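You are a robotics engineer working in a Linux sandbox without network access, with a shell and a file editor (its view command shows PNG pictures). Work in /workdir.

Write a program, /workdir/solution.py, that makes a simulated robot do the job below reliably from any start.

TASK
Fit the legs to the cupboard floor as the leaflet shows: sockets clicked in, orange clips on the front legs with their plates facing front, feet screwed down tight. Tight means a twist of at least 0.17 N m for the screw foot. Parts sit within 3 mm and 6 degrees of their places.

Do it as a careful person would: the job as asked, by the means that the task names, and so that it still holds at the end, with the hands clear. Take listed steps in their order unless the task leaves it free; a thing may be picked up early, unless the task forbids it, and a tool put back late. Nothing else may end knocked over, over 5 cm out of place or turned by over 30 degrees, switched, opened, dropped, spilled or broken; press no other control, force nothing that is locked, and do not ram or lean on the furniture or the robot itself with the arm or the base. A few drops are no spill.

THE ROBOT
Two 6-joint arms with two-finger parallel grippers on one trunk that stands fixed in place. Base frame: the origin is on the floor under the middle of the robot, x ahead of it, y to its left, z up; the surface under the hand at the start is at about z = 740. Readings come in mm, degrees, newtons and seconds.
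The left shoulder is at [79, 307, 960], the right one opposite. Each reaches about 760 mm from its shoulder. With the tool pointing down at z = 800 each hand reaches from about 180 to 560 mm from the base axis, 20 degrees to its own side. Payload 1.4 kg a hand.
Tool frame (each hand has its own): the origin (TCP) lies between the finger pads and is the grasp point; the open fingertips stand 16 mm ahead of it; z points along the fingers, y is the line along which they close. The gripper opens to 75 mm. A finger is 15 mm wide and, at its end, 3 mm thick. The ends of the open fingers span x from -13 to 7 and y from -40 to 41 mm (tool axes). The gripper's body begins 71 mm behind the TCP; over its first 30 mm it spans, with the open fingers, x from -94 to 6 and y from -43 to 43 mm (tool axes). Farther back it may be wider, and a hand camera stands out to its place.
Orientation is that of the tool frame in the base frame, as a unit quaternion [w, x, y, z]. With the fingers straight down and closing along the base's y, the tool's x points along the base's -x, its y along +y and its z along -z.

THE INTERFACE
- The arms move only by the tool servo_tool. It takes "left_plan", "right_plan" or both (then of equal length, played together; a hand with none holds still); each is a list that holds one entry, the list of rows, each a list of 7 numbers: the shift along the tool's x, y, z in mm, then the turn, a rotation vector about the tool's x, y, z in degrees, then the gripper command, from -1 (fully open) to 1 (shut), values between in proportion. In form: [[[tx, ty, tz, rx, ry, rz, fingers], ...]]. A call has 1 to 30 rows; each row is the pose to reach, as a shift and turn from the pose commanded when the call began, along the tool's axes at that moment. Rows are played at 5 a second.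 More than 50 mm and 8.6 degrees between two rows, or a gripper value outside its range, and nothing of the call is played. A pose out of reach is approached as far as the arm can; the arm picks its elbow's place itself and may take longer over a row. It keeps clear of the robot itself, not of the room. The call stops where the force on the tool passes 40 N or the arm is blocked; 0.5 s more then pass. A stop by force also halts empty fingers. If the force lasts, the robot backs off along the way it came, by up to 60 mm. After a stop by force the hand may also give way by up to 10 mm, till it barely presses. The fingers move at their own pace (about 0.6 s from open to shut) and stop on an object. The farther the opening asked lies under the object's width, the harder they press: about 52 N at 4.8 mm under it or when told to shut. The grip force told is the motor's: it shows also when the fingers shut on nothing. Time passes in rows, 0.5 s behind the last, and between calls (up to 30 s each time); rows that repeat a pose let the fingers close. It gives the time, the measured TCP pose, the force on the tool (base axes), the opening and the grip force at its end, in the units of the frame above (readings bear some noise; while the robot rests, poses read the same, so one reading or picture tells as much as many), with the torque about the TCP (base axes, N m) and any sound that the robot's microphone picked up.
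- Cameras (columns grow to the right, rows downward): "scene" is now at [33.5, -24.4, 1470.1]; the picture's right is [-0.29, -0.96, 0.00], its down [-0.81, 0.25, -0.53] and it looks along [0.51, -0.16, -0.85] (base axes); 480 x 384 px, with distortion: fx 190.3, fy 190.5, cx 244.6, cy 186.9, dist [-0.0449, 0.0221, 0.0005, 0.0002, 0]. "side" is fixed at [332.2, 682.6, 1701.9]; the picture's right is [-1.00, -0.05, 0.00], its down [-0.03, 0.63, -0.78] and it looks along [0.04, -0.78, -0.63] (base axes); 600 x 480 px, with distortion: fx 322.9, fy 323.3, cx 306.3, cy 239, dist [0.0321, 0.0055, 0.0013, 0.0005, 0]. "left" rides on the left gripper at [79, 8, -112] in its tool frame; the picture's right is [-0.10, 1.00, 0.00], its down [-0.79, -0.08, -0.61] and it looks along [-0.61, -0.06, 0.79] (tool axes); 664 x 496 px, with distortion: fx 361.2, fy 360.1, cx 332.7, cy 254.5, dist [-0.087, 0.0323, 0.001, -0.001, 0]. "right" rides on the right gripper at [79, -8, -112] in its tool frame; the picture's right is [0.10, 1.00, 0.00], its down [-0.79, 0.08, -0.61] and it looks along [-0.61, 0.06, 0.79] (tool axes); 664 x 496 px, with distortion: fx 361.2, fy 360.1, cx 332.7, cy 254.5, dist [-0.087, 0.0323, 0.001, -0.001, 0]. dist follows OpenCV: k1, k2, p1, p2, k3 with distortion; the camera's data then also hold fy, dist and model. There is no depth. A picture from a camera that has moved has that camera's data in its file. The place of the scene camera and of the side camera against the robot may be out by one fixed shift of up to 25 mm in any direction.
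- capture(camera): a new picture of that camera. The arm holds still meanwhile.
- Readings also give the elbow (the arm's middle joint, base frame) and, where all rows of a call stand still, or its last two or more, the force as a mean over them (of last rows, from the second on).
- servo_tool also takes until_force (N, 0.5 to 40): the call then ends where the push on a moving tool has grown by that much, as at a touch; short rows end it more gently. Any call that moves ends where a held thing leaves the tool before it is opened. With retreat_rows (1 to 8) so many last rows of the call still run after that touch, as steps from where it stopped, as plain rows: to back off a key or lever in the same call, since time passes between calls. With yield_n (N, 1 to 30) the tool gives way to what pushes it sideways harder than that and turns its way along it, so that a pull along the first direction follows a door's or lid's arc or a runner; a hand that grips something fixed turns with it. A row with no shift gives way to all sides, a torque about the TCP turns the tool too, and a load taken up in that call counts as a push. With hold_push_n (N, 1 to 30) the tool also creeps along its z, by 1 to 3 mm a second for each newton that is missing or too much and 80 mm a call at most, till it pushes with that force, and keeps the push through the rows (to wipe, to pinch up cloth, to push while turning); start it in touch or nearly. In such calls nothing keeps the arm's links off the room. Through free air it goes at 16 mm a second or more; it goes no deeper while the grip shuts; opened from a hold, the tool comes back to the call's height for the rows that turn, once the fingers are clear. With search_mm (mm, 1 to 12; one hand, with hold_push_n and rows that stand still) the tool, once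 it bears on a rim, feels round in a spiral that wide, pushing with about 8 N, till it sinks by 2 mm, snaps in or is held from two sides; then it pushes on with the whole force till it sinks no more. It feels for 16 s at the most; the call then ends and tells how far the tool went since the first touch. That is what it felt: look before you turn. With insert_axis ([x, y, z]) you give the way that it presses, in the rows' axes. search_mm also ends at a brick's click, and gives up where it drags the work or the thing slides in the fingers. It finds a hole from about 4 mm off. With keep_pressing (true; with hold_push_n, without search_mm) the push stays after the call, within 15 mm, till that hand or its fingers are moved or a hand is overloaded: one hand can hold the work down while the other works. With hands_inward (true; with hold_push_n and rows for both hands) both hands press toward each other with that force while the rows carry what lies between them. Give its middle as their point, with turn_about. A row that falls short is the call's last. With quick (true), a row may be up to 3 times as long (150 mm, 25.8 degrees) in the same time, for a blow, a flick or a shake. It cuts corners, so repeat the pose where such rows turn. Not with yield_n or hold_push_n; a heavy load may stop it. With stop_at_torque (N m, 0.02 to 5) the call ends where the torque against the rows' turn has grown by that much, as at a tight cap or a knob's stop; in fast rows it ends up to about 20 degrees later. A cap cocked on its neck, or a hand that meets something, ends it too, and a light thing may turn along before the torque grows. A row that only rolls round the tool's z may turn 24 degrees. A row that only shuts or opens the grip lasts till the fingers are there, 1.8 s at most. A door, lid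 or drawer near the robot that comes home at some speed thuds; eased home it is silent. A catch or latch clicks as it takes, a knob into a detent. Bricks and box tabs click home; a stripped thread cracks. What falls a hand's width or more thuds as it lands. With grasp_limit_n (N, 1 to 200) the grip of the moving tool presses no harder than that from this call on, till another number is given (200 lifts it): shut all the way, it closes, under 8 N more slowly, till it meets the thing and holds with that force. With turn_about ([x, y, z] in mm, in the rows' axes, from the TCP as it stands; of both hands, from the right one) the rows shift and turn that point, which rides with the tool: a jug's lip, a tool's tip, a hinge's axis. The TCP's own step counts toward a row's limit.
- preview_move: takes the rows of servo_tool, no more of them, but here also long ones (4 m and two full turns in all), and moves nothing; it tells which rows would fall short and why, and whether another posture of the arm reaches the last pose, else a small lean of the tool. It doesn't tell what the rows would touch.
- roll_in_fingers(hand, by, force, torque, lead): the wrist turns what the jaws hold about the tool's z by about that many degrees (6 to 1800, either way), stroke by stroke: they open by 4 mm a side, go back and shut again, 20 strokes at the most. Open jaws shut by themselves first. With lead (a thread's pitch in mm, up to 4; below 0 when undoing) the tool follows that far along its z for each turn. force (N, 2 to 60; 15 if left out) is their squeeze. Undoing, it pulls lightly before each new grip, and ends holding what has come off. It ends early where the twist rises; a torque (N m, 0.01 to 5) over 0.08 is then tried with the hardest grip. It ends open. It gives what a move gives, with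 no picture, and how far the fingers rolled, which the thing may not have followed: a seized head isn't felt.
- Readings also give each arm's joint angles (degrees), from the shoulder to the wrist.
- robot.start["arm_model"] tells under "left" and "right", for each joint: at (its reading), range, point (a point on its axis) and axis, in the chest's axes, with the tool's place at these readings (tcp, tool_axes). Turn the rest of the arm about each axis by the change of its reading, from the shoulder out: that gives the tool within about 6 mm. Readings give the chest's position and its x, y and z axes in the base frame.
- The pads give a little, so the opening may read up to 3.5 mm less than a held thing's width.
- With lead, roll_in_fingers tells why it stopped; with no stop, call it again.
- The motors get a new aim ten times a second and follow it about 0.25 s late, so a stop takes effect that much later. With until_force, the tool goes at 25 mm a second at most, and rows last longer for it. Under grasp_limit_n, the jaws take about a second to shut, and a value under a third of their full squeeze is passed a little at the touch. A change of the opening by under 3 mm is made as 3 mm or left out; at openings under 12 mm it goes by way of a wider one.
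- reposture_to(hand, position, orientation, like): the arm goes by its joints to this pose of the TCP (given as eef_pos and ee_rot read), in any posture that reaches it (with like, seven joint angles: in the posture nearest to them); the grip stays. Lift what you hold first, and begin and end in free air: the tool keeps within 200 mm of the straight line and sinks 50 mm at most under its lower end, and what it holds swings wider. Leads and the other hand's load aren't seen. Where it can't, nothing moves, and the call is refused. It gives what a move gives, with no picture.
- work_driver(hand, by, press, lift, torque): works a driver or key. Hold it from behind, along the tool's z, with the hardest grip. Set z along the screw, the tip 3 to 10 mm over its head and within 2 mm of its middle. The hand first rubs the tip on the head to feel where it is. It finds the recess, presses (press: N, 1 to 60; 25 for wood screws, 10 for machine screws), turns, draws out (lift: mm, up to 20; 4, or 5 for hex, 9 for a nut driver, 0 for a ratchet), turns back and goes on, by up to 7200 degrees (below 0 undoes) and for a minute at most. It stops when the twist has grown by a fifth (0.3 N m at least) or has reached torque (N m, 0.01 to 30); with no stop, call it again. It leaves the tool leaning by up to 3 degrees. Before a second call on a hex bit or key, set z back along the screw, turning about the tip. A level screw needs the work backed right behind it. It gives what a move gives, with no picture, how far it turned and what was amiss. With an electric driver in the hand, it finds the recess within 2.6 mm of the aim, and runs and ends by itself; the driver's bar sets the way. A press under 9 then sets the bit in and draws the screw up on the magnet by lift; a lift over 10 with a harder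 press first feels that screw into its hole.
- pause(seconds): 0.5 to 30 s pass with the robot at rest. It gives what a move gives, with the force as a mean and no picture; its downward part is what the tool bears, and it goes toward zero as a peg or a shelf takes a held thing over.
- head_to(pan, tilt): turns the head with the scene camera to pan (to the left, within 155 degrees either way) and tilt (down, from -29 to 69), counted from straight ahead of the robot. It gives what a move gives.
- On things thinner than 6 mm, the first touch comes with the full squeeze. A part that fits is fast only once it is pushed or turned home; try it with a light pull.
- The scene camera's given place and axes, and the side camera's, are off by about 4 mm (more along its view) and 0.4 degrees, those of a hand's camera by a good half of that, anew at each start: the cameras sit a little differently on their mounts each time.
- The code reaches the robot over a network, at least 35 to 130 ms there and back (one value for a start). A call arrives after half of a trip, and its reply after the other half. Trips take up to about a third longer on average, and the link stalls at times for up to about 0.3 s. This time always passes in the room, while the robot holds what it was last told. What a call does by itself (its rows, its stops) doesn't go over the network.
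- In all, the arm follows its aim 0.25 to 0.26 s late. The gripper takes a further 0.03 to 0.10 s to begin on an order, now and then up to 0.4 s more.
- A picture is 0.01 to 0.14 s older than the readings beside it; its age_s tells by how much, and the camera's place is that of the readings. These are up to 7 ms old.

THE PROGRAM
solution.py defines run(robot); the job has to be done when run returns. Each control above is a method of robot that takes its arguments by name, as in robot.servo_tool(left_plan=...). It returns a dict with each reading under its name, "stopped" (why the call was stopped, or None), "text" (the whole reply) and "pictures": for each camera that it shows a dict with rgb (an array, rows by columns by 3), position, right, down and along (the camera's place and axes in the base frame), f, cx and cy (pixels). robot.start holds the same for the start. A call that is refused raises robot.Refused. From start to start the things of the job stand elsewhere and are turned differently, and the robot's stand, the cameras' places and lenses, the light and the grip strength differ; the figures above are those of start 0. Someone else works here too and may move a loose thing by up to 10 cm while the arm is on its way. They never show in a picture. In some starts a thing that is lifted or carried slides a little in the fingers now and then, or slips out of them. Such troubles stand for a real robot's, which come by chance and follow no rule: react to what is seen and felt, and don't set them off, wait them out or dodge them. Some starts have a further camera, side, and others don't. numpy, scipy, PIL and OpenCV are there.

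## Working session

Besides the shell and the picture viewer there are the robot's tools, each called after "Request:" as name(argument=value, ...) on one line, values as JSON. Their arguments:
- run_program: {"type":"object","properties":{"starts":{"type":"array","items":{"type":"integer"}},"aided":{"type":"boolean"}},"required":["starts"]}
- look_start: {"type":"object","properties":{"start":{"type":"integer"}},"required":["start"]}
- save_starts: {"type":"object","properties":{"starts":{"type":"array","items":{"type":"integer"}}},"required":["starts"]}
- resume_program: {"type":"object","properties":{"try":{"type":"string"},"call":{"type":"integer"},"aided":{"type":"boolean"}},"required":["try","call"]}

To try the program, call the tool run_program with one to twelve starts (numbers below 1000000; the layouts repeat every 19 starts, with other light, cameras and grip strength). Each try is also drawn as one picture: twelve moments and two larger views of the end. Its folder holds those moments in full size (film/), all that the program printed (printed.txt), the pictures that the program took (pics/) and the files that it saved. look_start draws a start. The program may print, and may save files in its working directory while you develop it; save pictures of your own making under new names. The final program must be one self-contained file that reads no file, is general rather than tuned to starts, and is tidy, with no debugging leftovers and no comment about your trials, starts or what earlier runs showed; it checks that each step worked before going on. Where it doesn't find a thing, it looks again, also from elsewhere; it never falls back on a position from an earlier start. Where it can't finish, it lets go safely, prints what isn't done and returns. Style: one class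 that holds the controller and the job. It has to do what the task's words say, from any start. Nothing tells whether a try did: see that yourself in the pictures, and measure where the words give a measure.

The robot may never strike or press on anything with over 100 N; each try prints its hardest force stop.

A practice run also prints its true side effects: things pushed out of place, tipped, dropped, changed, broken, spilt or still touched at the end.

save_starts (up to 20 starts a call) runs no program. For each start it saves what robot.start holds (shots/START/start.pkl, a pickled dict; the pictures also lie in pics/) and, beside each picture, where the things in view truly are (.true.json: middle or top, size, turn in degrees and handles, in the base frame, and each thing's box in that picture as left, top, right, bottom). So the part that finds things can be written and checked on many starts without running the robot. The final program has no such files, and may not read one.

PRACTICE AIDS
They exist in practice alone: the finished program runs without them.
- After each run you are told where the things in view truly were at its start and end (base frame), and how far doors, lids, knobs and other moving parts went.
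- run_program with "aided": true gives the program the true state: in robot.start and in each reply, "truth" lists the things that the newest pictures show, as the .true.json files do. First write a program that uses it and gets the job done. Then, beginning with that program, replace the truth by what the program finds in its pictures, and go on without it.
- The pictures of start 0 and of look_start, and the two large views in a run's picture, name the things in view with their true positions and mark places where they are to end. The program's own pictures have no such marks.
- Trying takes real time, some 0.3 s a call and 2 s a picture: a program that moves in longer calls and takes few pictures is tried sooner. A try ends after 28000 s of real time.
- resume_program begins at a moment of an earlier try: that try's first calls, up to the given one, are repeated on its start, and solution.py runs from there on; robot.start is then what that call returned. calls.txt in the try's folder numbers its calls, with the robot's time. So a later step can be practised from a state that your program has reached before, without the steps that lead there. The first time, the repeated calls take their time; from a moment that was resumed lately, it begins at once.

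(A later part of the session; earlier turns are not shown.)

```bash
cd /workdir && cat src/e_job.py
```

```text
    # ------------------------------------------------------------ choosing grasps

    def awkwardness(self, hand, tools, opening, rise, ignore, wanted=12):
        """How hard it is for a hand to come down by rise to each of these tool poses; inf if it can't."""
        room = np.minimum(self.room(hand, tools), self.room(hand, shift(z=rise) @ tools))
        costs, near = np.full(room.shape, np.inf), room > 2
        if near.any():
            points, tools = gripper_points(opening), tools[near]
            placed = points @ tools[:, :3, :3].transpose(0, 2, 1) + tools[:, None, :3, 3]
            gap = np.minimum(self.clearance(placed, ignore, ground=False), self.clearance(placed[:, points[:, 2] < -10], ignore))
            sway = arm_joints(hand, tools)[:, 4] - 90
            cost = 30 / room[near] + np.maximum(wanted - gap, 0) ** 2 / wanted + (np.nan_to_num(sway) / 40) ** 2
            costs[near] = np.where(gap > 0, cost, np.inf)
        return costs

    def lean_costs(self, hand, name, place, opening, rise, ignore):
        """Awkwardness of each heading and pitch for a hand on a part at this place."""
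        tools = shift(*apply(place, [0, 0, KINDS[name].grip])) @ LEANS
        return self.awkwardness(hand, tools, opening, rise, ignore) + ((PITCHES - 18) / 22) ** 2

    def table_costs(self, hand, part, place):
        kind = KINDS[part.name]
        return self.lean_costs(hand, part.name, place, kind.opening, kind.height - kind.grip + 30, [part])

    def corner_costs(self, hand, name, corner):
        kind = KINDS[name]
        return self.lean_costs(hand, name, self.seat(name, corner), kind.width + 14, kind.travel + kind.hover, self.stack(corner))

    @staticmethod
    def grip_costs(hand, part, place):
        """What speaks against each heading: a clip's plate and gap, and grasps that have failed before."""
        costs = np.zeros(len(HEADINGS))
        if part.name == "clip":
            skew = np.abs(wrap(HEADINGS - yaw_of(place) - 90, 180))
            costs += np.where(skew < 33, (skew / 12) ** 2, np.inf)
        for heading in (heading for by, heading in part.tried if by == hand):
            costs += 6 * np.exp(-(wrap(HEADINGS - heading) / 25) ** 2)
        return costs[:, None]

    def pair_up(self, part, start, pick_costs, end, put_costs):
        """The cheapest grasp that serves at both ends, given each hand's costs there."""
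        period, ways = KINDS[part.name].period or 7.5, []
        steps = {int(round((yaw_of(end) - yaw_of(start) + spin) / 7.5)) for spin in np.arange(0, 360, period)}
        for hand in SIDE:
            costs = pick_costs[hand] + self.grip_costs(hand, part, start)
            costs += np.min([np.roll(put_costs[hand], -step, 0) for step in steps], 0)
            heading, pitch = np.unravel_index(costs.argmin(), costs.shape)
            ways.append(Record(part=part, hand=hand, heading=HEADINGS[heading], pitch=PITCHES[pitch],
                               cost=costs[heading, pitch], corner=None, place=end))
        return min(ways, key=lambda way: way.cost)

    def stack(self, corner):
        return [p for p in self.parts if p.corner == corner]

    def free_places(self, part):
        """Places where a part can be stood for a while, the handiest for both arms first."""
        spots = [apply(self.floor(), [x, 5, 0]) for x in (0, -50, 50) if part.name != "foot"]
        spots += sorted(box(range(240, 480, 40), range(-280, 281, 40), [TABLE]), key=lambda s: np.hypot(s[0] - 300, s[1]))
        places = []
        for spot in spots:
            clear = self.clearance(spot + [[0, 0, 5]], [part], ground=False) > 50
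            level = np.all(self.ground_height(spot + circle(45, 0, 12)) == round(spot[2]))
            if clear and level and all(np.linalg.norm(spot - p[:3, 3]) > 45 for p in places):
                places.append(upright(*spot))
        return places[:10]

    def plan(self, name, corners):
        """The next move: a loose part straight to a free corner, or first to a place where it is easier to take."""
        parts = self.loose(name)
        picks = [{hand: self.table_costs(hand, part, part.pose) for hand in SIDE} for part in parts]
        puts = {corner: {hand: self.corner_costs(hand, name, corner) for hand in SIDE} for corner in corners}
        ways = {(index, corner): self.pair_up(part, part.pose, picks[index], self.seat(name, corner), puts[corner])
                for index, part in enumerate(parts) for corner in corners}
        pairings = [list(enumerate(order)) for order in itertools.permutations(corners, len(parts))]
        pairing = min(pairings, key=lambda pairs: sum(min(ways[pair].cost, 40) for pair in pairs))

        def urgency(pair):
            pick, put = (min(c.min() for c in costs.values()) for costs in (picks[pair[0]], puts[pair[1]]))
            return min(pick, 99) + min(ways[pair].cost, 99) - 3 * min(put, 20)

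        index, corner = min(pairing, key=urgency)
        part, best = parts[index], ways[index, corner]
        best.corner = corner
        for place in self.free_places(part) if best.cost > 20 else []:
            there = {hand: self.table_costs(hand, part, place) for hand in SIDE}
            for yaw in np.arange(0, KINDS[name].period or 1, 15):
                rest = place @ upright(0, 0, 0, yaw)
                way = self.pair_up(part, part.pose, picks[index], rest, there)
                way.cost += 8 + self.pair_up(part, rest, there, self.seat(name, corner), puts[corner]).cost
                best = min(best, way, key=lambda option: option.cost)
        if np.isinf(best.cost):
            raise Setback(f"no hand can take a {name} to its corner")
        return best

    def best_spin(self, hand, place, spins, rise, ignore):
        """Of these turns of the held part at a place, the handiest, and how awkward it is."""
        part = self.held[hand]
        tools = np.array([place @ upright(0, 0, 0, spin) @ inverse(part.grasp) for spin in spins])
        costs = self.awkwardness(hand, tools, KINDS[part.name].width + 14, rise, ignore)
        return spins[costs.argmin()], costs.min()

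    # ------------------------------------------------------------ taking hold

    def see_part(self, view, part):
        """Corrects a loose part's place from a view. False if it isn't there."""
        fit = self.locate(view, part.name, part.pose, self.mask(view, [part], part), 36)
        if fit.support < 0.6 or fit.count < 30:
            return False
        part.pose = upright(*fit.pose[:2, 3], part.pose[2, 3], yaw_of(fit.pose))
        return True

    def see_held(self, view, shape):
        """Corrects how the held part sits in the fingers from a view. False if it can't be made out."""
        part = self.held[view.hand]
        pivot = shift(*apply(inverse(part.grasp), PAD))
        axes, mask = pose(part.grasp[:3, :3].T), self.mask(view, [part], part)

        def place(x):
            return part.grasp @ pivot @ axes @ from_step(x[:6]) @ inverse(axes) @ upright(0, 0, 0, x[6]) @ inverse(pivot)

        def fit_within(spread, reaches):
            return fit_shape(view, shape, lambda x: view.from_tool @ place(x), spread, mask, reaches=reaches)

        fit = fit_within(part.spread, (5, 3, 2.5, 2.5))
        for scale, reaches in ((1, (10, 7, 5, 3, 2.5)), (2, (22, 16, 11, 7, 5, 3, 2.5))):
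            if fit.support < 0.88:
                wider = fit_within(np.diag(scale * GRASP_SPREAD) ** 2, reaches)
                fit = wider if wider.support > fit.support + 0.08 else fit
        if fit.support < 0.55:
            return False
        part.grasp, part.spread = place(fit.x), fit.covariance + np.diag(0.15 * GRASP_SPREAD) ** 2
        return True

    def pick(self, hand, part, heading, pitch):
        kind = KINDS[part.name]
        part.tried.append((hand, heading))
        self.take_turn(hand)
        self.fingers[hand] = 1 - kind.opening / 37.5

        def grip_pose(rise=0.0):
            return tool_pose(apply(part.pose, [0, 0, kind.grip + rise]), heading, pitch) @ shift(*-PAD)

        rise = kind.height - kind.grip + 26
        for _ in range(3):
            if not self.travel(hand, grip_pose(rise)):
                raise Setback(f"the way to a {part.name} is blocked")
            before = part.pose
            if not self.see_part(self.photograph(hand), part):
                self.forget(part, part.pose[:2, 3])
                raise Setback(f"a {part.name} is not where it was")
            if np.linalg.norm((part.pose - before)[:2, 3]) < 7:
                break
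        self.line(hand, grip_pose(rise))
        if not self.settle(hand, grip_pose(), mm=1.2, degrees=1.5, tries=4):
            raise Setback(f"the fingers did not get round a {part.name}")
        self.set_fingers(hand, 0, grasp_limit_n=200)
        if not kind.width - 5 < self.opening(hand) < kind.width + 3:
            self.set_fingers(hand, kind.opening)
            raise Setback(f"the fingers missed a {part.name}")
        part.grasp, part.spread = inverse(self.tool(hand)) @ part.pose, np.diag(GRASP_SPREAD) ** 2
        part.grasp[1, 3] -= apply(part.grasp, [0, 0, kind.grip])[1]
        self.held[hand] = part
        self.see_held(self.photograph(hand), kind.shape)
        self.line(hand, shift(z=30) @ self.tool(hand))

    def let_go(self, hand):
        part, self.held[hand] = self.held[hand], None
        self.set_fingers(hand, KINDS[part.name].width + 14)

    def rise(self, hand, mm):
        self.line(hand, shift(z=mm) @ self.tool(hand))

    def set_down(self, hand, place, spins):
        """Stands the held part at a place, turned by one of the spins. False if the hand can't get there."""
        part = self.held[hand]
        kind = KINDS[part.name]
        spin, cost = self.best_spin(hand, place, spins, 30, [])
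        place = place @ upright(0, 0, 0, spin)
        if np.isinf(cost) or not self.travel(hand, shift(z=25) @ place @ inverse(part.grasp)):
            return False
        view = self.photograph(hand)
        self.see_floor(view)
        self.see_held(view, plain_shape(kind.shape))
        self.settle(hand, shift(z=8) @ place @ inverse(part.grasp), mm=1.5, tries=3)
        self.line(hand, shift(z=-12) @ place @ inverse(part.grasp), 2, until_force=8)
        stands = self.tool(hand) @ part.grasp
        part.pose, part.tried = upright(*stands[:2, 3], place[2, 3], yaw_of(stands)), []
        self.let_go(hand)
        self.rise(hand, kind.height - kind.grip + 26)
        return True

    # ------------------------------------------------------------ fitting

    def look(self, hand):
        """Measures the floor and the held part in one view."""
        view = self.photograph(hand)
        self.see_held(view, plain_shape(KINDS[self.held[hand].name].shape))
        self.find_floor(view)

    def insert(self, hand, corner):
        """Lines the held part up over a corner and pushes it home, trying again to one side where it meets the rim."""
        part = self.held[hand]
        kind = KINDS[part.name]
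        spin, cost = self.best_spin(hand, self.seat(part.name, corner), np.arange(0, 360, kind.period or 7.5),
                                    kind.travel + kind.hover, self.stack(corner))
        spin += CLIP_LEAD * (part.name == "clip")

        def goal(x, y, z):
            return self.seat(part.name, corner) @ upright(x, y, z, spin) @ inverse(part.grasp)

        def offset():
            return (inverse(self.seat(part.name, corner)) @ self.tool(hand) @ part.grasp)[:3, 3]

        above = kind.travel + kind.hover
        if part.name == "leg" and self.travel(hand, goal(*(-0.5 * np.array(CORNERS[corner])), above)):
            self.look(hand)
        for _ in range(3):
            if np.isinf(cost) or not self.travel(hand, goal(0, 0, above)):
                raise Setback(f"the {part.name} can't be brought over its corner")
            self.look(hand)
            if np.linalg.norm(offset() - [0, 0, above]) < 7:
                break
        odds = 1 / (1 + np.sum(PECKS ** 2, 1) / 2.5) ** 2.5
        home = THREAD_START if part.name == "foot" else 0
        for attempt in range(15):
            if attempt % 3 == 0:
                self.settle(hand, goal(0, 0, kind.travel + 5), part.grasp[:3, 3], mm=1.0, tries=4)
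                self.look(hand)
            aim = PECKS[(catch_chance(PECKS[:, None] - PECKS, kind.slack, 0.4) @ odds).argmax()]
            self.settle(hand, goal(*aim, kind.travel + 2), part.grasp[:3, 3], mm=0.5)
            tried, clicks = offset()[:2], self.clicks
            for push in (kind.push, kind.push + 8):
                self.line(hand, goal(*aim, home - 24), 3, until_force=push)
                self.loosen_floor(0.4, 0.15)
                left = offset()[2] - home
                if self.clicks > clicks if part.name == "socket" else left < 2.5:
                    return self.leave_fitted(hand, corner)
                if offset()[2] > kind.travel - 3.5:
                    break
                aim = offset()[:2]
            odds *= 1 - 0.85 * catch_chance(PECKS - tried, kind.slack, 0.25)
            self.rise(hand, kind.travel + 4 - offset()[2])
        raise Setback(f"the {part.name} would not go in")

    def leave_fitted(self, hand, corner):
        """Lets go of a part at its corner and checks by eye that it sits right."""
        part = self.held[hand]
        kind = KINDS[part.name]
        yaw = yaw_of(inverse(self.floor()) @ self.tool(hand) @ part.grasp)
        part.corner = corner
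        part.pose = upright(0, 0, THREAD_START * (part.name == "foot"), wrap(yaw, kind.period) if kind.period else 0)
        self.let_go(hand)
        self.rise(hand, 12 if part.name == "foot" else kind.travel + 20)
        view = self.photograph(hand)
        self.see_floor(view)
        self.inspect(view, part)
        if part.name == "socket":
            part.pose = np.eye(4)
        part.done = part.name != "foot"

    def inspect(self, view, part):
        """Measures the height and turn of a part at its corner. False if it can't be made out."""
        kind = KINDS[part.name]
        base = view.from_world @ self.pose_of(part)
        spread = np.diag([0.7, 0.7, 4, 0.5, 0.5, 6 if kind.period else 0.01]) ** 2
        mask = view.gripper if part.name == "foot" else self.mask(view, [part], part)
        fits = [fit_shape(view, plain_shape(kind.shape), lambda x: base @ from_step(x), spread, mask, reaches=reaches)
                for reaches in ((5, 3, 2.5, 2.5), (16, 11, 7, 5, 3, 2.5))]
        fit = fits[int(fits[1].support > fits[0].support + 0.08)]
        if fit.support < 0.6 or fit.count < 30:
            return False
        part.pose = part.pose @ upright(0, 0, fit.x[2], fit.x[5])
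        return True

    # ------------------------------------------------------------ screwing

    def plan_strokes(self, corner, usual):
        """The hand, pitch and range of headings that turn a corner's foot with the longest easy stroke."""
        tools = shift(*apply(self.seat("foot", corner), [0, 0, KINDS["foot"].grip])) @ LEANS
        plans = []
        for hand in SIDE:
            costs = self.awkwardness(hand, tools, 68, THREAD_START + 12, self.stack(corner))
            for pitch, first in itertools.product(range(len(PITCHES)), range(len(HEADINGS))):
                worst = np.maximum.accumulate(np.roll(costs[:, pitch], -first)[:21])
                merits = 40 * np.log(np.arange(21) + 1e-3) - 3 * worst - 0.5 * abs(PITCHES[pitch]) + 8 * (hand == usual)
                steps = merits.argmax()
                plans.append(Record(merit=merits[steps], hand=hand, pitch=PITCHES[pitch],
                                    end=HEADINGS[first], start=HEADINGS[first] + 7.5 * steps))
        best = max(plans, key=lambda plan: plan.merit)
        if np.isinf(best.merit) or best.start == best.end:
            raise Setback("no hand can turn a foot")
        return best

    def screw(self, part, usual):
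        """Turns a foot down its thread, stroke by stroke, till it is tight."""
        plan = self.plan_strokes(part.corner, usual)
        hand, grip = plan.hand, KINDS["foot"].grip

        def at(heading, rise=0.0):
            return tool_pose(apply(self.pose_of(part), [0, 0, grip + rise]), heading, plan.pitch) @ shift(*-PAD)

        def heading_now():
            middle = (plan.start + plan.end) / 2
            across = self.tool(hand)[:2, 1]
            return middle + wrap(np.degrees(np.arctan2(-across[0], across[1])) - middle)

        def swing(end, step, lead, **options):
            start, origin = heading_now(), inverse(self.reading(hand))
            headings = np.linspace(start, end, int(abs(end - start) / step) + 2)[1:]
            joints = [self.joints_for(hand, at(h, lead * (h - start) / 360)) for h in headings]
            rows = [to_step(origin @ arm_frames(hand, j)[-1]) for j in joints if not np.isnan(j).any()]
            stopped = self.servo(hand, rows or [np.zeros(6)], **options)["stopped"]
            return stopped, start - heading_now()

        self.take_turn(hand)
        self.fingers[hand] = 1 - 68 / 37.5
        if not self.travel(hand, at(plan.start, 28)):
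            raise Setback("the way to a foot is blocked")
        self.find_floor(self.photograph(hand))
        self.line(hand, at(plan.start, 28))
        turned, stops = 0.0, 0
        while turned < 2600 and stops < 6 and not part.done:
            self.settle(hand, at(plan.start), mm=1.5, degrees=2, tries=2)
            view = self.photograph(hand)
            self.loosen_floor(0.5, 0.2)
            self.find_floor(view)
            self.inspect(view, part)
            self.settle(hand, at(plan.start), mm=1.0, degrees=2, tries=3)
            self.set_fingers(hand, 0, grasp_limit_n=18)
            if not 45 < self.opening(hand) < 53:
                self.set_fingers(hand, 68)
                raise Setback("the fingers missed a foot")
            if stops and part.pose[2, 3] < 2.5:
                stopped, angle = swing(max(plan.end, plan.start - 40), 2, 0, stop_at_torque=0.3)
                part.done = bool(stopped)
            else:
                stopped, angle = swing(plan.end, 7.5, THREAD_PITCH, stop_at_torque=0.2)
            stops = stops + 1 if stopped else 0
            turned += max(angle, 10)
            part.pose = shift(z=max(part.pose[2, 3] - THREAD_PITCH * angle / 360, 0))
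            self.set_fingers(hand, 68)
            if not part.done:
                swing(plan.start, 14, 0, quick=True)
        self.rise(hand, 30)
        if not part.done:
            raise Setback("a foot did not come tight")

    # ------------------------------------------------------------ the job

    def fit_next(self, name, corners):
        unturned = [p for p in self.parts if p.name == "foot" and p.corner is not None and not p.done]
        if unturned:
            return self.screw(unturned[0], None)
        if self.missing(name):
            self.search(name)
        if not self.loose(name):
            raise Setback(f"a {name} can't be found")
        way = self.plan(name, corners)
        self.pick(way.hand, way.part, way.heading, way.pitch)
        if way.corner is not None:
            self.insert(way.hand, way.corner)
            if name == "foot":
                self.screw(way.part, way.hand)
        elif not self.set_down(way.hand, way.place, np.arange(0, 360, KINDS[name].period or 7.5)):
            raise Setback(f"the {name} can't be brought to a free place")

    def free_hands(self):
        """Stands down whatever a hand still holds and lifts the hands off the work."""
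        for hand in SIDE:
            if self.tool(hand)[2, 3] < FLOOR_TOP + 140:
                self.rise(hand, 35)
            for place in self.free_places(self.held[hand]) if self.held[hand] else []:
                if self.set_down(hand, place, HEADINGS):
                    break

    def open_corners(self, name):
        return [c for c in range(KINDS[name].count) if not getattr(self.fitted(name, c), "done", False)]

    def fit_all(self, name):
        setbacks = 0
        while self.open_corners(name) and setbacks < 8:
            try:
                if setbacks:
                    self.free_hands()
                self.fit_next(name, self.open_corners(name))
            except Setback as setback:
                print(f"Trying again: {setback}.")
                setbacks += 1
        return not self.open_corners(name)

    def run(self):
        if self.survey():
            all(self.fit_all(name) for name in KINDS)
        self.free_hands()
        for hand in SIDE:
            self.park(hand)
        left = [f"{len(self.open_corners(name))} x {name}" for name in KINDS if self.open_corners(name)]
        print("Not done: " + ", ".join(left) if left else "All legs are fitted.")
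```

```bash
cd /workdir && cat dev/instr.py dev/harness.py dev/x6.py dev/x7.py dev/rp.py dev/stat.py; cat dev/off.py; ls runs
```

```text
# logging of the perception steps (development only)
_mv=make_view
def make_view(p):
    v=_mv(p); v.rgb=np.asarray(p['rgb'],np.uint8); return v
def _wrap(name,after,before=None):
    f=getattr(LegFitter,name)
    def g(self,*a,**k):
        if before: before(self,*a,**k)
        t=time.process_time()
        try: r=f(self,*a,**k)
        except Setback as e:
            if name in('fit_next','free_hands'): log('SETBACK',e,'#',N(self),'p',self.robot.pics,self.now['clock'])
            raise
        if after: after(self,r,time.process_time()-t,*a,**k)
        return r
    setattr(LegFitter,name,g)
N=lambda s: s.robot.n+getattr(s.robot,'base',0)
def _meas(s,r,t,view,shape,*a,**k):
    log(f'   measure p{s.robot.pics} {view.hand[0]} sup {r.support:.2f} n {r.count} surprise {r.surprise:.1f}',r.x)
_wrap('measure',_meas)
_wrap('find_parts',lambda s,r,t,views,name,*a: log('FOUND',name,[(p.pose[:2,3].round().tolist(),round(yaw_of(p.pose)),round(float(p.support),2)) for p in r],f'{t:.1f}s'))
_wrap('find_leaflet',lambda s,r,t,*a: log('leaflet',None if s.leaflet is None else (apply(s.leaflet,[96,0,0]),round(yaw_of(s.leaflet)-90)),f'{t:.1f}s'))
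_wrap('travel',lambda s,r,t,hand,goal: r or log('TRAVEL FAILED',hand,goal[:3,3],s.tool(hand)[:3,3],'#',N(s)))
_wrap('survey',lambda s,r,t: log('survey',r,'floor',s.state[FLOOR_STATE],'jig',s.jig and np.round(s.jig),'\n',s.state[:21],'\n',s.state[27:48],f'{t:.1f}s'))
def checkpoint(f,*a):
    d={k:v for k,v in f.__dict__.items() if k not in('robot','now')}
    pickle.dump(d,open(f'ck{N(f)}.pkl','wb')); log('CHECKPOINT',N(f),f.now['clock'],*a)
def resume(robot,run,st,n):
    f=LegFitter.__new__(LegFitter); f.robot=Rec(robot); f.robot.base=n; f.now=dict(robot.start); f.__dict__.update(pickle.load(open(rundir(run,st)+f'/ck{n}.pkl','rb'))); return f
_wrap('fit_next',None,checkpoint)
TRUE={'socket':'leg socket','leg':'cabinet leg','clip':'plinth clip','foot':'screw foot','floor':'cupboard floor'}
def true(f,name,near):
    L=[x for x in f.robot.truth or [] if x['name']==TRUE[name]]
    if not L: return None
    x=min(L,key=lambda x:np.linalg.norm(np.array(x['centre'])-near)); return x['centre'],x['yaw'],x['tilt']
def save(view,fit,name,sc=2):
    if not hasattr(fit,'pixels'): return
    lo=np.maximum(fit.pixels.min(0).astype(int)-25,0);hi=fit.pixels.max(0).astype(int)+25
    a=view.rgb[lo[1]:hi[1],lo[0]:hi[0]].astype(np.float32);a=np.clip((a/np.percentile(a,99))**0.6*235,0,255).astype(np.uint8)
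    if max(a.shape)>330: sc=1
    a=cv2.resize(a,None,fx=sc,fy=sc,interpolation=cv2.INTER_CUBIC)
    for p,n,o in zip(fit.pixels,fit.normals,fit.on_edge):
        q=((p-lo+.5)*sc-.5);cv2.line(a,tuple(np.rint(q).astype(int)),tuple(np.rint(q+n*2).astype(int)),(0,255,0) if o else (255,0,0),1)
    os.makedirs('ov',exist_ok=True); Image.fromarray(a[::-1,::-1]).save('ov/'+name+'.jpg',quality=88)
_fit=fit_shape; FITS=[]
def fit_shape(*a,**k):
    FITS.append(_fit(*a,**k)); del FITS[:-40]; return FITS[-1]
def _clear(*a,**k): FITS.clear()
def _best():
    b=FITS[0]
    for f in FITS[1:]:
        if f.support>b.support+.08: b=f
    return b
def _held(s,r,t,view,*a):
    fit=_best(); log(f'   held p{s.robot.pics} {r} sup {fit.support:.2f}/{len(FITS)} n {fit.count}',fit.x); save(view,fit,f'{s.robot.pics}held')
_wrap('see_held',_held,_clear)
def _insp(s,r,t,view,part):
    fit=_best(); P=s.pose_of(part); log(f'  INSPECT p{s.robot.pics} {part.name} {part.corner} {r} sup {fit.support:.2f} n {fit.count}',fit.x,f'z {part.pose[2,3]:.1f} yaw {yaw_of(part.pose):.1f}','true',true(s,part.name,P[:3,3]),(true(s,'floor',P[:3,3]) or [0,0])[1]); save(view,fit,f'{s.robot.pics}insp')
_wrap('inspect',_insp,_clear)
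_wrap('see_floor',lambda s,r,t,view: (r and FITS[-1].support>.85) or save(view,_best(),f'{s.robot.pics}floor'),_clear)
def _loc(s,r,t,view,name,guess,mask,reach,*a,**k):
    if reach>10:
        log(f'   locate p{s.robot.pics} {name} sup {r.support:.2f} n {r.count}',(r.pose-guess)[:3,3],round(wrap(yaw_of(r.pose)-yaw_of(guess),KINDS[name].period or 1),1),'true',true(s,name,guess[:3,3])); save(view,r,f'{s.robot.pics}loc')
_wrap('locate',_loc)
def _rel(s,hand):
    p=s.held[hand]
    if p is None: return ''
    P=s.tool(hand)@p.grasp; c=min(range(4),key=lambda c:np.linalg.norm((s.seat(p.name,c)-P)[:2,3])); e=inverse(s.seat(p.name,c))@P
    return f'rel {e[:3,3]} yaw {wrap(yaw_of(e),KINDS[p.name].period or 1):.1f} tilt {tilt_of(e):.1f}'
def _settle(s,r,t,hand,goal,*a,**k):
    here=s.tool(hand); log('   settle',r,(here-goal)[:3,3],to_step(inverse(goal)@here)[3:],_rel(s,hand),'#',N(s))
_wrap('settle',_settle)
_wrap('line',lambda s,r,t,hand,goal,*a,**k: 'until_force' in k and log('  PUSH',k['until_force'],_rel(s,hand),s.now.get('heard'),'#',N(s)))
_wrap('plan',lambda s,r,t,*a: log('PLAN',r.part.name,r.part.pose[:2,3],r.hand,r.heading,r.pitch,'->',r.corner,f'cost {r.cost:.1f} {t:.1f}s'))
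_wrap('plan_strokes',lambda s,r,t,*a: log('STROKES',a,r.hand,r.pitch,r.start,r.end))
_wrap('pick',lambda s,r,t,hand,part,*a: log('PICKED',hand,part.name,'w',s.opening(hand),'#',N(s),s.now['clock']))
_wrap('screw',lambda s,r,t,part,*a: log('SCREWED',part.corner,[(n,true(s,n,s.pose_of(part)[:3,3])) for n in('foot','leg','clip','floor')]))
def go(f):
    try: f.run()
    except Exception: log('CRASH',traceback.format_exc()); print('CRASH',traceback.format_exc()[-600:])
    log('END',f.now['clock'],N(f),f.robot.pics,'cpu',round(time.process_time()))
# development wrapper: logs calls, records replies, replays them offline
import os,sys,pickle,glob,time,traceback
import numpy as np
from PIL import Image
np.set_printoptions(precision=1,suppress=True,linewidth=200)
LOG=[None]
def log(*a):
    if LOG[0] is None: LOG[0]=open('log.txt','a',buffering=1)
    print(*a,file=LOG[0])
def strip(o):
    o=dict(o); o['pictures']={k:{a:b for a,b in p.items() if a!='rgb'} for k,p in o.get('pictures',{}).items()}; return o
STD=('clock','left_','right_','chest','head','right joints','left joints')
class Rec:
    def __init__(s,r):
        s.r=r; s.base=0; s.start=r.start; s.Refused=r.Refused; s.n=0; s.truth=r.start.get('truth'); s.f=open('calls.pkl','wb'); s.pics=0
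        pickle.dump(('start',{},dict(r.start)),s.f)
    def __getattr__(s,name):
        def call(**k):
            try: o=getattr(s.r,name)(**k)
            except s.Refused as e:
                log('REFUSED',name,e); pickle.dump((name,k,str(e)),s.f); s.f.flush(); raise
            s.n+=1; s.truth=o.get('truth',s.truth); pickle.dump((name,k,strip(o)),s.f); s.f.flush(); note(s,name,k,o); return o
        return call
def note(s,name,k,o):
    if name=='capture': s.pics+=1; return
    extra=[l for l in o['text'].split('\n') if not l.startswith(STD) and not l.startswith('truth')]
    opts={a:(np.round(b,2).tolist() if isinstance(b,(list,float)) else b) for a,b in k.items() if not a.endswith('plan')}
    if extra or opts or o['stopped']:
        h='left' if 'left_plan' in k or k.get('hand')=='left' else 'right'
        log(f'  #{s.n} t={o.get("clock")}',name[:5],h[0],opts,'F',o.get(h+'_contact_force'),'Tz',o.get(h+'_ft_torque',[0]*3)[2],'w',o.get(h+'_gripper_width'),o.get(h+'_grasp_force'),'|',' '.join(extra)[:300])
class Replay:
    class Refused(Exception): pass
    class End(BaseException): pass
    def __init__(s,d,upto=10**9):
        s.f=open(d+'/calls.pkl','rb'); s.start=pickle.load(s.f)[2]; s.n=0; s.truth=s.start.get('truth'); s.upto=upto
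        s.files=sorted((p for p in glob.glob(d+'/pics/*.png') if int(os.path.basename(p).split('_')[0])>0),key=lambda p:int(os.path.basename(p).split('_')[0])); s.pics=0
    def __getattr__(s,name):
        def call(**k):
            while True:
                try: n,k0,o=pickle.load(s.f)
                except EOFError: raise s.End()
                if not isinstance(o,str): s.n+=1
                if s.n>s.upto: raise s.End()
                if n==name: break
                print('replay diverged at',s.n,n,name); raise s.End()
            if isinstance(o,str): raise s.Refused(o)
            for c in o['pictures']: o['pictures'][c]['rgb']=np.array(Image.open(s.files[s.pics]).convert('RGB'))
            s.truth=o.get('truth',s.truth); note(s,name,k,o); return o
        return call
def source():
    return '\n\n'.join(open(f).read() for f in sorted(glob.glob('/workdir/src/[a-z]_*.py')))
def rundir(run,st='*'): return glob.glob(f'/workdir/runs/{int(run):03d}_start{st}')[0]
def run(robot):
    go(LegFitter(Rec(robot)))
def run(robot):
    f=LegFitter(Rec(robot)); rng=np.random.default_rng(0); out=[]
    for hand in SIDE:
        f.park(hand)
    for hand in SIDE:
        f.take_turn(hand)
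        f.travel(hand,tool_pose((300,-260*SIDE[hand],980),0,0)); n=0
        while n<260:
            x,y,h,p=rng.uniform(170,290),-SIDE[hand]*rng.uniform(-120,440),rng.uniform(-110,110),rng.uniform(-25,35)
            zs=np.linspace(950,760,28); P=np.array([tool_pose((x,y,z),h,p) for z in zs])
            if joint_room(hand,P).min()<4: continue
            if n==130: f.set_fingers(hand,50)
            o=inverse(f.reading(hand)); rows=[[float(v) for v in to_step(o@q)]+[f.fingers[hand]] for q in P]
            try: r=robot.preview_move(**{hand+'_plan':[rows]})
            except robot.Refused as e: log(e); continue
            n+=1; out.append((hand,x,y,h,p,f.opening(hand),r['text']))
            if n<4: log(r['text'],list(r))
    pickle.dump(out,open('prev.pkl','wb'))
# replays a try offline with its own solution up to a picture number; gives the fitter and the view at that moment
exec(open('/workdir/dev/off.py').read())
def upto(run,st,pics):
    """{picture number: (copy of the fitter's data just after photograph, view)}"""
    import copy
    d=rundir(run,st); cwd=os.getcwd(); os.makedirs('/workdir/tmp/rp',exist_ok=True); os.chdir('/workdir/tmp/rp')
    G={}; exec(open(d+'/solution.py').read(),G); out={}; keep=harness.LOG[0]; harness.LOG[0]=open('log.txt','w')
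    R=Replay(d); R.base=0; G['Rec']=lambda r:r; G['save']=lambda *a,**k:None; G['print']=lambda *a:None; L=G['LegFitter']; ph=L.photograph
    def photograph(f,h):
        v=ph(f,h)
        if R.pics in pics:
            g=v.__dict__.pop('ground_height'); out[R.pics]=copy.deepcopy(({k:x for k,x in f.__dict__.items() if k!='robot'},v,R.truth)); v.ground_height=g
        if R.pics>=max(pics): raise Replay.End()
        return v
    L.photograph=photograph
    try: G['run'](R)
    except Replay.End: pass
    os.chdir(cwd); harness.LOG[0]=keep
    return out
def moments(run,st,pics):
    os.makedirs('/workdir/tmp/mo',exist_ok=True)
    fn=lambda n:f'/workdir/tmp/mo/{run}_{st}_{n}.pkl'
    need=[n for n in pics if not os.path.exists(fn(n))]
    if need:
        for n,x in upto(run,st,need).items(): pickle.dump(x,open(fn(n),'wb'))
    out=[]
    for n in pics:
        d,v,truth=pickle.load(open(fn(n),'rb')); f=LegFitter.__new__(LegFitter); f.__dict__.update(d); f.truth=truth
        w=make_view(dict(rgb=v.rgb,f=v.focal[0],fy=v.focal[1],cx=v.centre[0],cy=v.centre[1],dist=v.dist)); w.__dict__.pop('gripper'); v.__dict__.update(w.__dict__)
        v.ground_height=f.ground_height; v.rgb=v.rgb.astype(np.float32); out.append((f,v))
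    return out
import sys,re,glob
for d in sorted(glob.glob(f'/workdir/runs/{int(sys.argv[1]):03d}_start*')):
    out=[];cur=None
    for l in open(d+'/log.txt'):
        if l.startswith('PLAN'): w=l.replace('[',' ').replace(']',' ').split(); cur=[w[1][0]+w[8][0]+w[4][0]+w[6].split('.')[0],[]]; out.append(cur)
        m=re.match(r'  PUSH \d+ rel \[(.*?)\]',l)
        if m and cur: cur[1].append([float(x) for x in m.group(1).split()])
    print(d.split('start')[1],' '.join(f'{a}:{len(b)}' for a,b in out))
# offline helpers
import sys; sys.path.insert(0,'/workdir/dev')
from harness import *
import harness
from mont import mont,gam
harness.LOG[0]=sys.stdout
exec(source())
def overlay(view,fit,sc=1,crop=False,pad=12,mask=None):
    lo=np.zeros(2,int);hi=view.size
    if crop and hasattr(fit,'pixels'): lo=np.maximum(fit.pixels.min(0).astype(int)-pad,0);hi=fit.pixels.max(0).astype(int)+pad
    a=view.rgb[lo[1]:hi[1],lo[0]:hi[0]];a=np.clip((a/np.percentile(a,99))**0.7*235,0,255).astype(np.uint8)
    a=cv2.resize(a,None,fx=sc,fy=sc,interpolation=cv2.INTER_CUBIC)
    if mask is not None:
        m=cv2.resize(mask[lo[1]:hi[1],lo[0]:hi[0]],None,fx=sc,fy=sc,interpolation=cv2.INTER_NEAREST)
        cs,_=cv2.findContours(m,cv2.RETR_LIST,cv2.CHAIN_APPROX_NONE); cv2.drawContours(a,cs,-1,(0,200,255),1)
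    if hasattr(fit,'pixels'):
      for p,n,o in zip(fit.pixels,fit.normals,fit.on_edge):
        q=((p-lo+.5)*sc-.5);cv2.line(a,tuple(np.rint(q).astype(int)),tuple(np.rint(q+n*(1+sc*.5)).astype(int)),(0,255,0) if o else (255,0,0),1)
    return a[::-1,::-1].copy()
def replay(run,st='*'):
    """runs a try's own solution offline; gives {picture number: record}"""
    d=rundir(run,st); cwd=os.getcwd(); os.makedirs('/workdir/tmp/rp',exist_ok=True); os.chdir('/workdir/tmp/rp')
    G={}; exec(open(d+'/solution.py').read(),G); out={}; keep=harness.LOG[0]; harness.LOG[0]=open('log.txt','w')
    R=Replay(d); R.base=0; G['Rec']=lambda r:r; L=G['LegFitter']; cur=[]
    def snap():
        if cur:
            f,v,n=cur.pop(); p=f.held[v.hand]; del v.ground_height
            out[n]=Record(view=v,floor=v.from_world@f.floor(),held=None if p is None else (p.name,v.from_tool@p.grasp),mask=f.mask(v),
                 parts=[(q.name,q.corner,v.from_world@f.pose_of(q)) for q in f.parts if not f.in_hand(q)],call=R.n)
    ph,sv=L.photograph,L.servo
    def photograph(f,h): snap(); v=ph(f,h); cur.append((f,Record(**v.__dict__) if 0 else v,R.pics)); v.keep=v.ground_height; return v
    def servo(f,*a,**k):
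        if cur: v=cur[0][1]; snap(); v.ground_height=v.keep
        return sv(f,*a,**k)
    L.photograph,L.servo=photograph,servo
    try: G['run'](R)
    except Replay.End: pass
    snap(); os.chdir(cwd); harness.LOG[0]=keep
    for r in out.values():
        r.view.__dict__.pop('keep',0); r.view.__dict__.pop('ground_height',0)
    return out
def cached(run,st='*'):
    fn=f'/workdir/tmp/rp_{run}_{st}.pkl'.replace('*','')
    if not os.path.exists(fn): pickle.dump(replay(run,st),open(fn,'wb'))
    return pickle.load(open(fn,'rb'))
def fit_dims(mk,d0,sig,V,its=5):
    """V: [view,to_camera,mask,pose sd]; fits the shape's dimensions and the poses"""
    d=np.array(d0,float);n=len(d)
    for it in range(its):
        S=[fit_shape(v[0],mk(d),lambda x:v[1]@from_step(x),np.diag(v[3])**2,v[2]) for v in V]
        def res(x):
            out=[(x[:n]-d0)/sig]
            for k,(v,f) in enumerate(zip(V,S)):
                e=x[n+6*k:n+6*k+6];_,px,nn=outline(v[0],mk(x[:n]),v[1]@from_step(e),v[2]*0,0.5)
                T=f.pixels+f.misses[:,None]*f.normals;T=T[f.on_edge|(abs(f.misses)<2.2)]
                j=np.linalg.norm(T[:,None]-px[None],axis=2).argmin(1);out.append(((T-px[j])*nn[j]).sum(1)/.4);out.append(e/v[3]*2)
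            return np.concatenate(out)
        x=np.r_[d,np.concatenate([f.x for f in S])];r0=res(x);J=np.stack([(res(x+e*.1)-res(x-e*.1))/.2 for e in np.eye(len(x))],1);w=1/(1+r0**2/4);w[:n]=1
        d=d-np.linalg.solve(J.T@(w[:,None]*J),J.T@(w*r0))[:n]
    print(d.round(2).tolist(),[round(float(f.support),2) for f in S]); return d,S
def fresh(R):
    """the cached views, remade with the present make_view"""
    for r in R.values():
        v=r.view; rgb=v.rgb
        w=make_view(dict(rgb=rgb,f=v.focal[0],fy=v.focal[1],cx=v.centre[0],cy=v.centre[1],dist=v.dist))
        for k in('grey','orange','green'): setattr(v,k,getattr(w,k))
    return R
002_start13
003_start13
004_start13
005_start14
005_start5
005_start7
006_start13
007_start13
008_start13
009_start13
010_start13
011_start13
011_start16
012_start16
013_start13
014_start13
015_start13
016_start1
016_start11
016_start13
016_start16
016_start2
016_start8
017_start13
```

View /workdir/start0/pics/000_side.png

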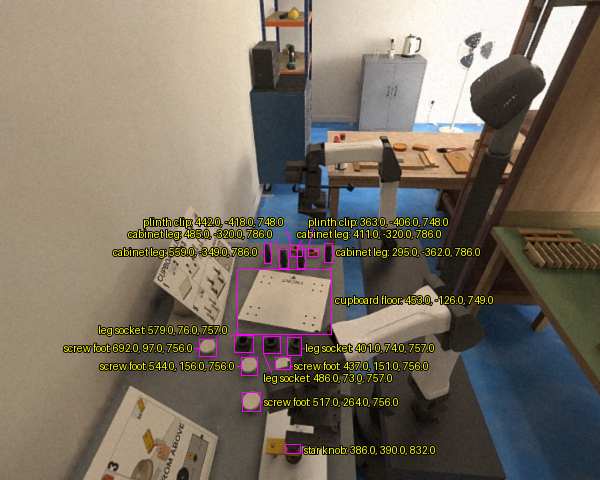

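```bash
cd /workdir && cat tmp/t17.py; echo -----; cat tmp/t18.py; echo ----; cat tmp/t3.py; ls runs/016_start1; nproc; free -g | head -2
```

```text
exec(open('/workdir/dev/off.py').read())
import re
D=pickle.load(open('/workdir/runs/017_start13/prev.pkl','rb')); zs=np.linspace(950,760,28)
T=[];Y=[];O=[];ID=[];free=[]
for i,(hand,x,y,h,p,op,t) in enumerate(D):
    m=re.search(r'short: row ([\d, ]+)',t); first=int(m.group(1).split(',')[0]) if m else 99
    if m and "robot's body" not in t: print(t[:200]); continue
    for k,z in enumerate(zs):
        if k+1<=first: T.append(tool_pose((x,y,z),h,p)); Y.append(k+1==first); O.append(op); ID.append(i)
T=np.array(T);Y=np.array(Y);O=np.array(O);ID=np.array(ID)
def to_box(local, low, high):
    gaps = np.maximum(low - local, local - high); return np.linalg.norm(np.maximum(gaps, 0), axis=-1) + np.minimum(gaps.max(-1), 0)
G=np.zeros(len(T));W=np.zeros((len(T),3));Q=np.zeros((len(T),3))
for op in np.unique(O.round(-1)):
    s=O.round(-1)==op; P=gripper_points(op); w=P@T[s][:,:3,:3].transpose(0,2,1)+T[s][:,None,:3,3]
    g=to_box(w,np.array([-200,-470,812]),np.array([164,470,884]))-4; G[s]=g.min(1); W[s]=w[np.arange(len(w)),g.argmin(1)]; Q[s]=P[g.argmin(1)]
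print('gap at first refusal',np.percentile(G[Y],[0,5,25,50,75,95,100]))
mins=np.array([G[(ID==i)&~Y].min() for i in np.unique(ID[~Y])]); print('least gap allowed',np.percentile(mins,[0,2,5,10,25]))
k=np.flatnonzero(Y); 
for i in k[np.argsort(-G[k])][:14]: print(round(G[i]),W[i].round(),Q[i].round(),np.round(D[ID[i]][1:6]),D[ID[i]][0][0])
print(); k=np.array([np.flatnonzero((ID==i)&~Y)[G[(ID==i)&~Y].argmin()] for i in np.unique(ID[~Y])])
for i in k[np.argsort(G[k])][:14]: print(round(G[i]),W[i].round(),Q[i].round(),np.round(D[ID[i]][1:6]),D[ID[i]][0][0])
pickle.dump((T,Y,O,ID),open('tmp/prev.pkl','wb'))
-----
exec(open('/workdir/dev/off.py').read())
T,Y,O,ID=pickle.load(open('tmp/prev.pkl','rb')); D=pickle.load(open('/workdir/runs/017_start13/prev.pkl','rb'))
def to_box(local, low, high):
    gaps = np.maximum(low - local, local - high); return np.linalg.norm(np.maximum(gaps, 0), axis=-1) + np.minimum(gaps.max(-1), 0)
G=np.zeros(len(T));W=np.zeros((len(T),3));Q=np.zeros((len(T),3))
for op in np.unique(O.round(-1)):
    s=O.round(-1)==op; P=gripper_points(op); P=P[P[:,0]<8] if sys.argv[1]=='0' else P[(P[:,0]<8)|(P[:,2]<-140)]; w=P@T[s][:,:3,:3].transpose(0,2,1)+T[s][:,None,:3,3]
    g=to_box(w,np.array([-200,-470,812]),np.array([164,470,884])); G[s]=g.min(1); W[s]=w[np.arange(len(w)),g.argmin(1)]; Q[s]=P[g.argmin(1)]
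print('gap at first refusal',np.percentile(G[Y],[0,5,25,50,75,95,100]))
mins=np.array([G[(ID==i)&~Y].min() for i in np.unique(ID[~Y])]); print('least gap allowed',np.percentile(mins,[0,2,5,10,25]))
k=np.flatnonzero(Y)
import matplotlib; matplotlib.use('Agg'); import matplotlib.pyplot as plt
fig,ax=plt.subplots(1,3,figsize=(15,5))
for a,pt in zip(ax,([80,0,-112],[-44,0,-166],[0,0,-60])):
    w=T[:,:3,:3]@np.array(pt,float)+T[:,:3,3]
    a.plot(w[~Y,0],w[~Y,2],'.',ms=1,c='0.6'); a.scatter(w[Y,0],w[Y,2],c=np.abs(np.abs(w[Y,1])-300),s=14,cmap='jet'); a.set_title(str(pt)); a.grid()
plt.tight_layout(); plt.savefig('tmp/a.png',dpi=80)
----
exec(open('/workdir/dev/off.py').read())
import json
NAMES={'leg socket':'socket','cabinet leg':'leg','plinth clip':'clip','screw foot':'foot'}
def scene(st):
    S=pickle.load(open(f'/workdir/shots/{st}/start.pkl','rb'))
    things={}
    for fn in glob.glob(f'/workdir/shots/{st}/pics/*.true.json'):
        for x in json.load(open(fn))['things']: things[x['name'],tuple(x['centre'])]=x
    f=LegFitter(Record(start=S))
    for x in things.values():
        if x['name']=='cupboard floor': f.state[FLOOR_STATE]=x['centre'][0],x['centre'][1],x['yaw']
        if 'legs leaflet' in x['name']: f.leaflet=upright(*x['centre'][:2],TABLE,x['yaw']+90)@shift(-96)
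        if x['name'] in NAMES:
            n=NAMES[x['name']]
            f.parts.append(Record(name=n,pose=upright(*x['centre'][:2],TABLE,x['yaw'])@shift(0,7*(n=='clip')),corner=None,grasp=None,done=False,tried=[]))
    return f
if __name__=='__main__':
  for st in map(int,sys.argv[1:]):
    f=scene(st); out=[]; t=time.time()
    pass
    for name in KINDS:
        o=name[0]+':'
        for k in range(9):
            if not f.loose(name): break
            try: w=f.plan(name,f.open_corners(name))
            except Setback as e: o+=' FAIL'; break
            o+=f' {w.hand[0]}{w.pitch:.0f}>{w.corner}({w.cost:.0f})'
            if w.corner is None: w.part.pose=w.place
            else:
                w.part.corner=w.corner; w.part.pose=np.eye(4); w.part.done=True
                if name=='foot': p=f.plan_strokes(w.corner,w.hand); o+=f'[{p.hand[0]}{p.pitch:.0f} {p.start-p.end:.0f}]'
        out.append(o)
    print(st,f.state[FLOOR_STATE].round(),' | '.join(out),f'{time.time()-t:.0f}s',flush=True)
calls.pkl
calls.txt
ck100.pkl
ck119.pkl
ck137.pkl
ck159.pkl
ck182.pkl
ck212.pkl
ck216.pkl
ck227.pkl
ck240.pkl
ck248.pkl
ck256.pkl
ck269.pkl
ck278.pkl
ck47.pkl
ck66.pkl
film
film.png
log.txt
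ov
pics
printed.txt
solution.py
2
               total        used        free      shared  buff/cache   available
Mem:               3           0           3           0           0           3
```

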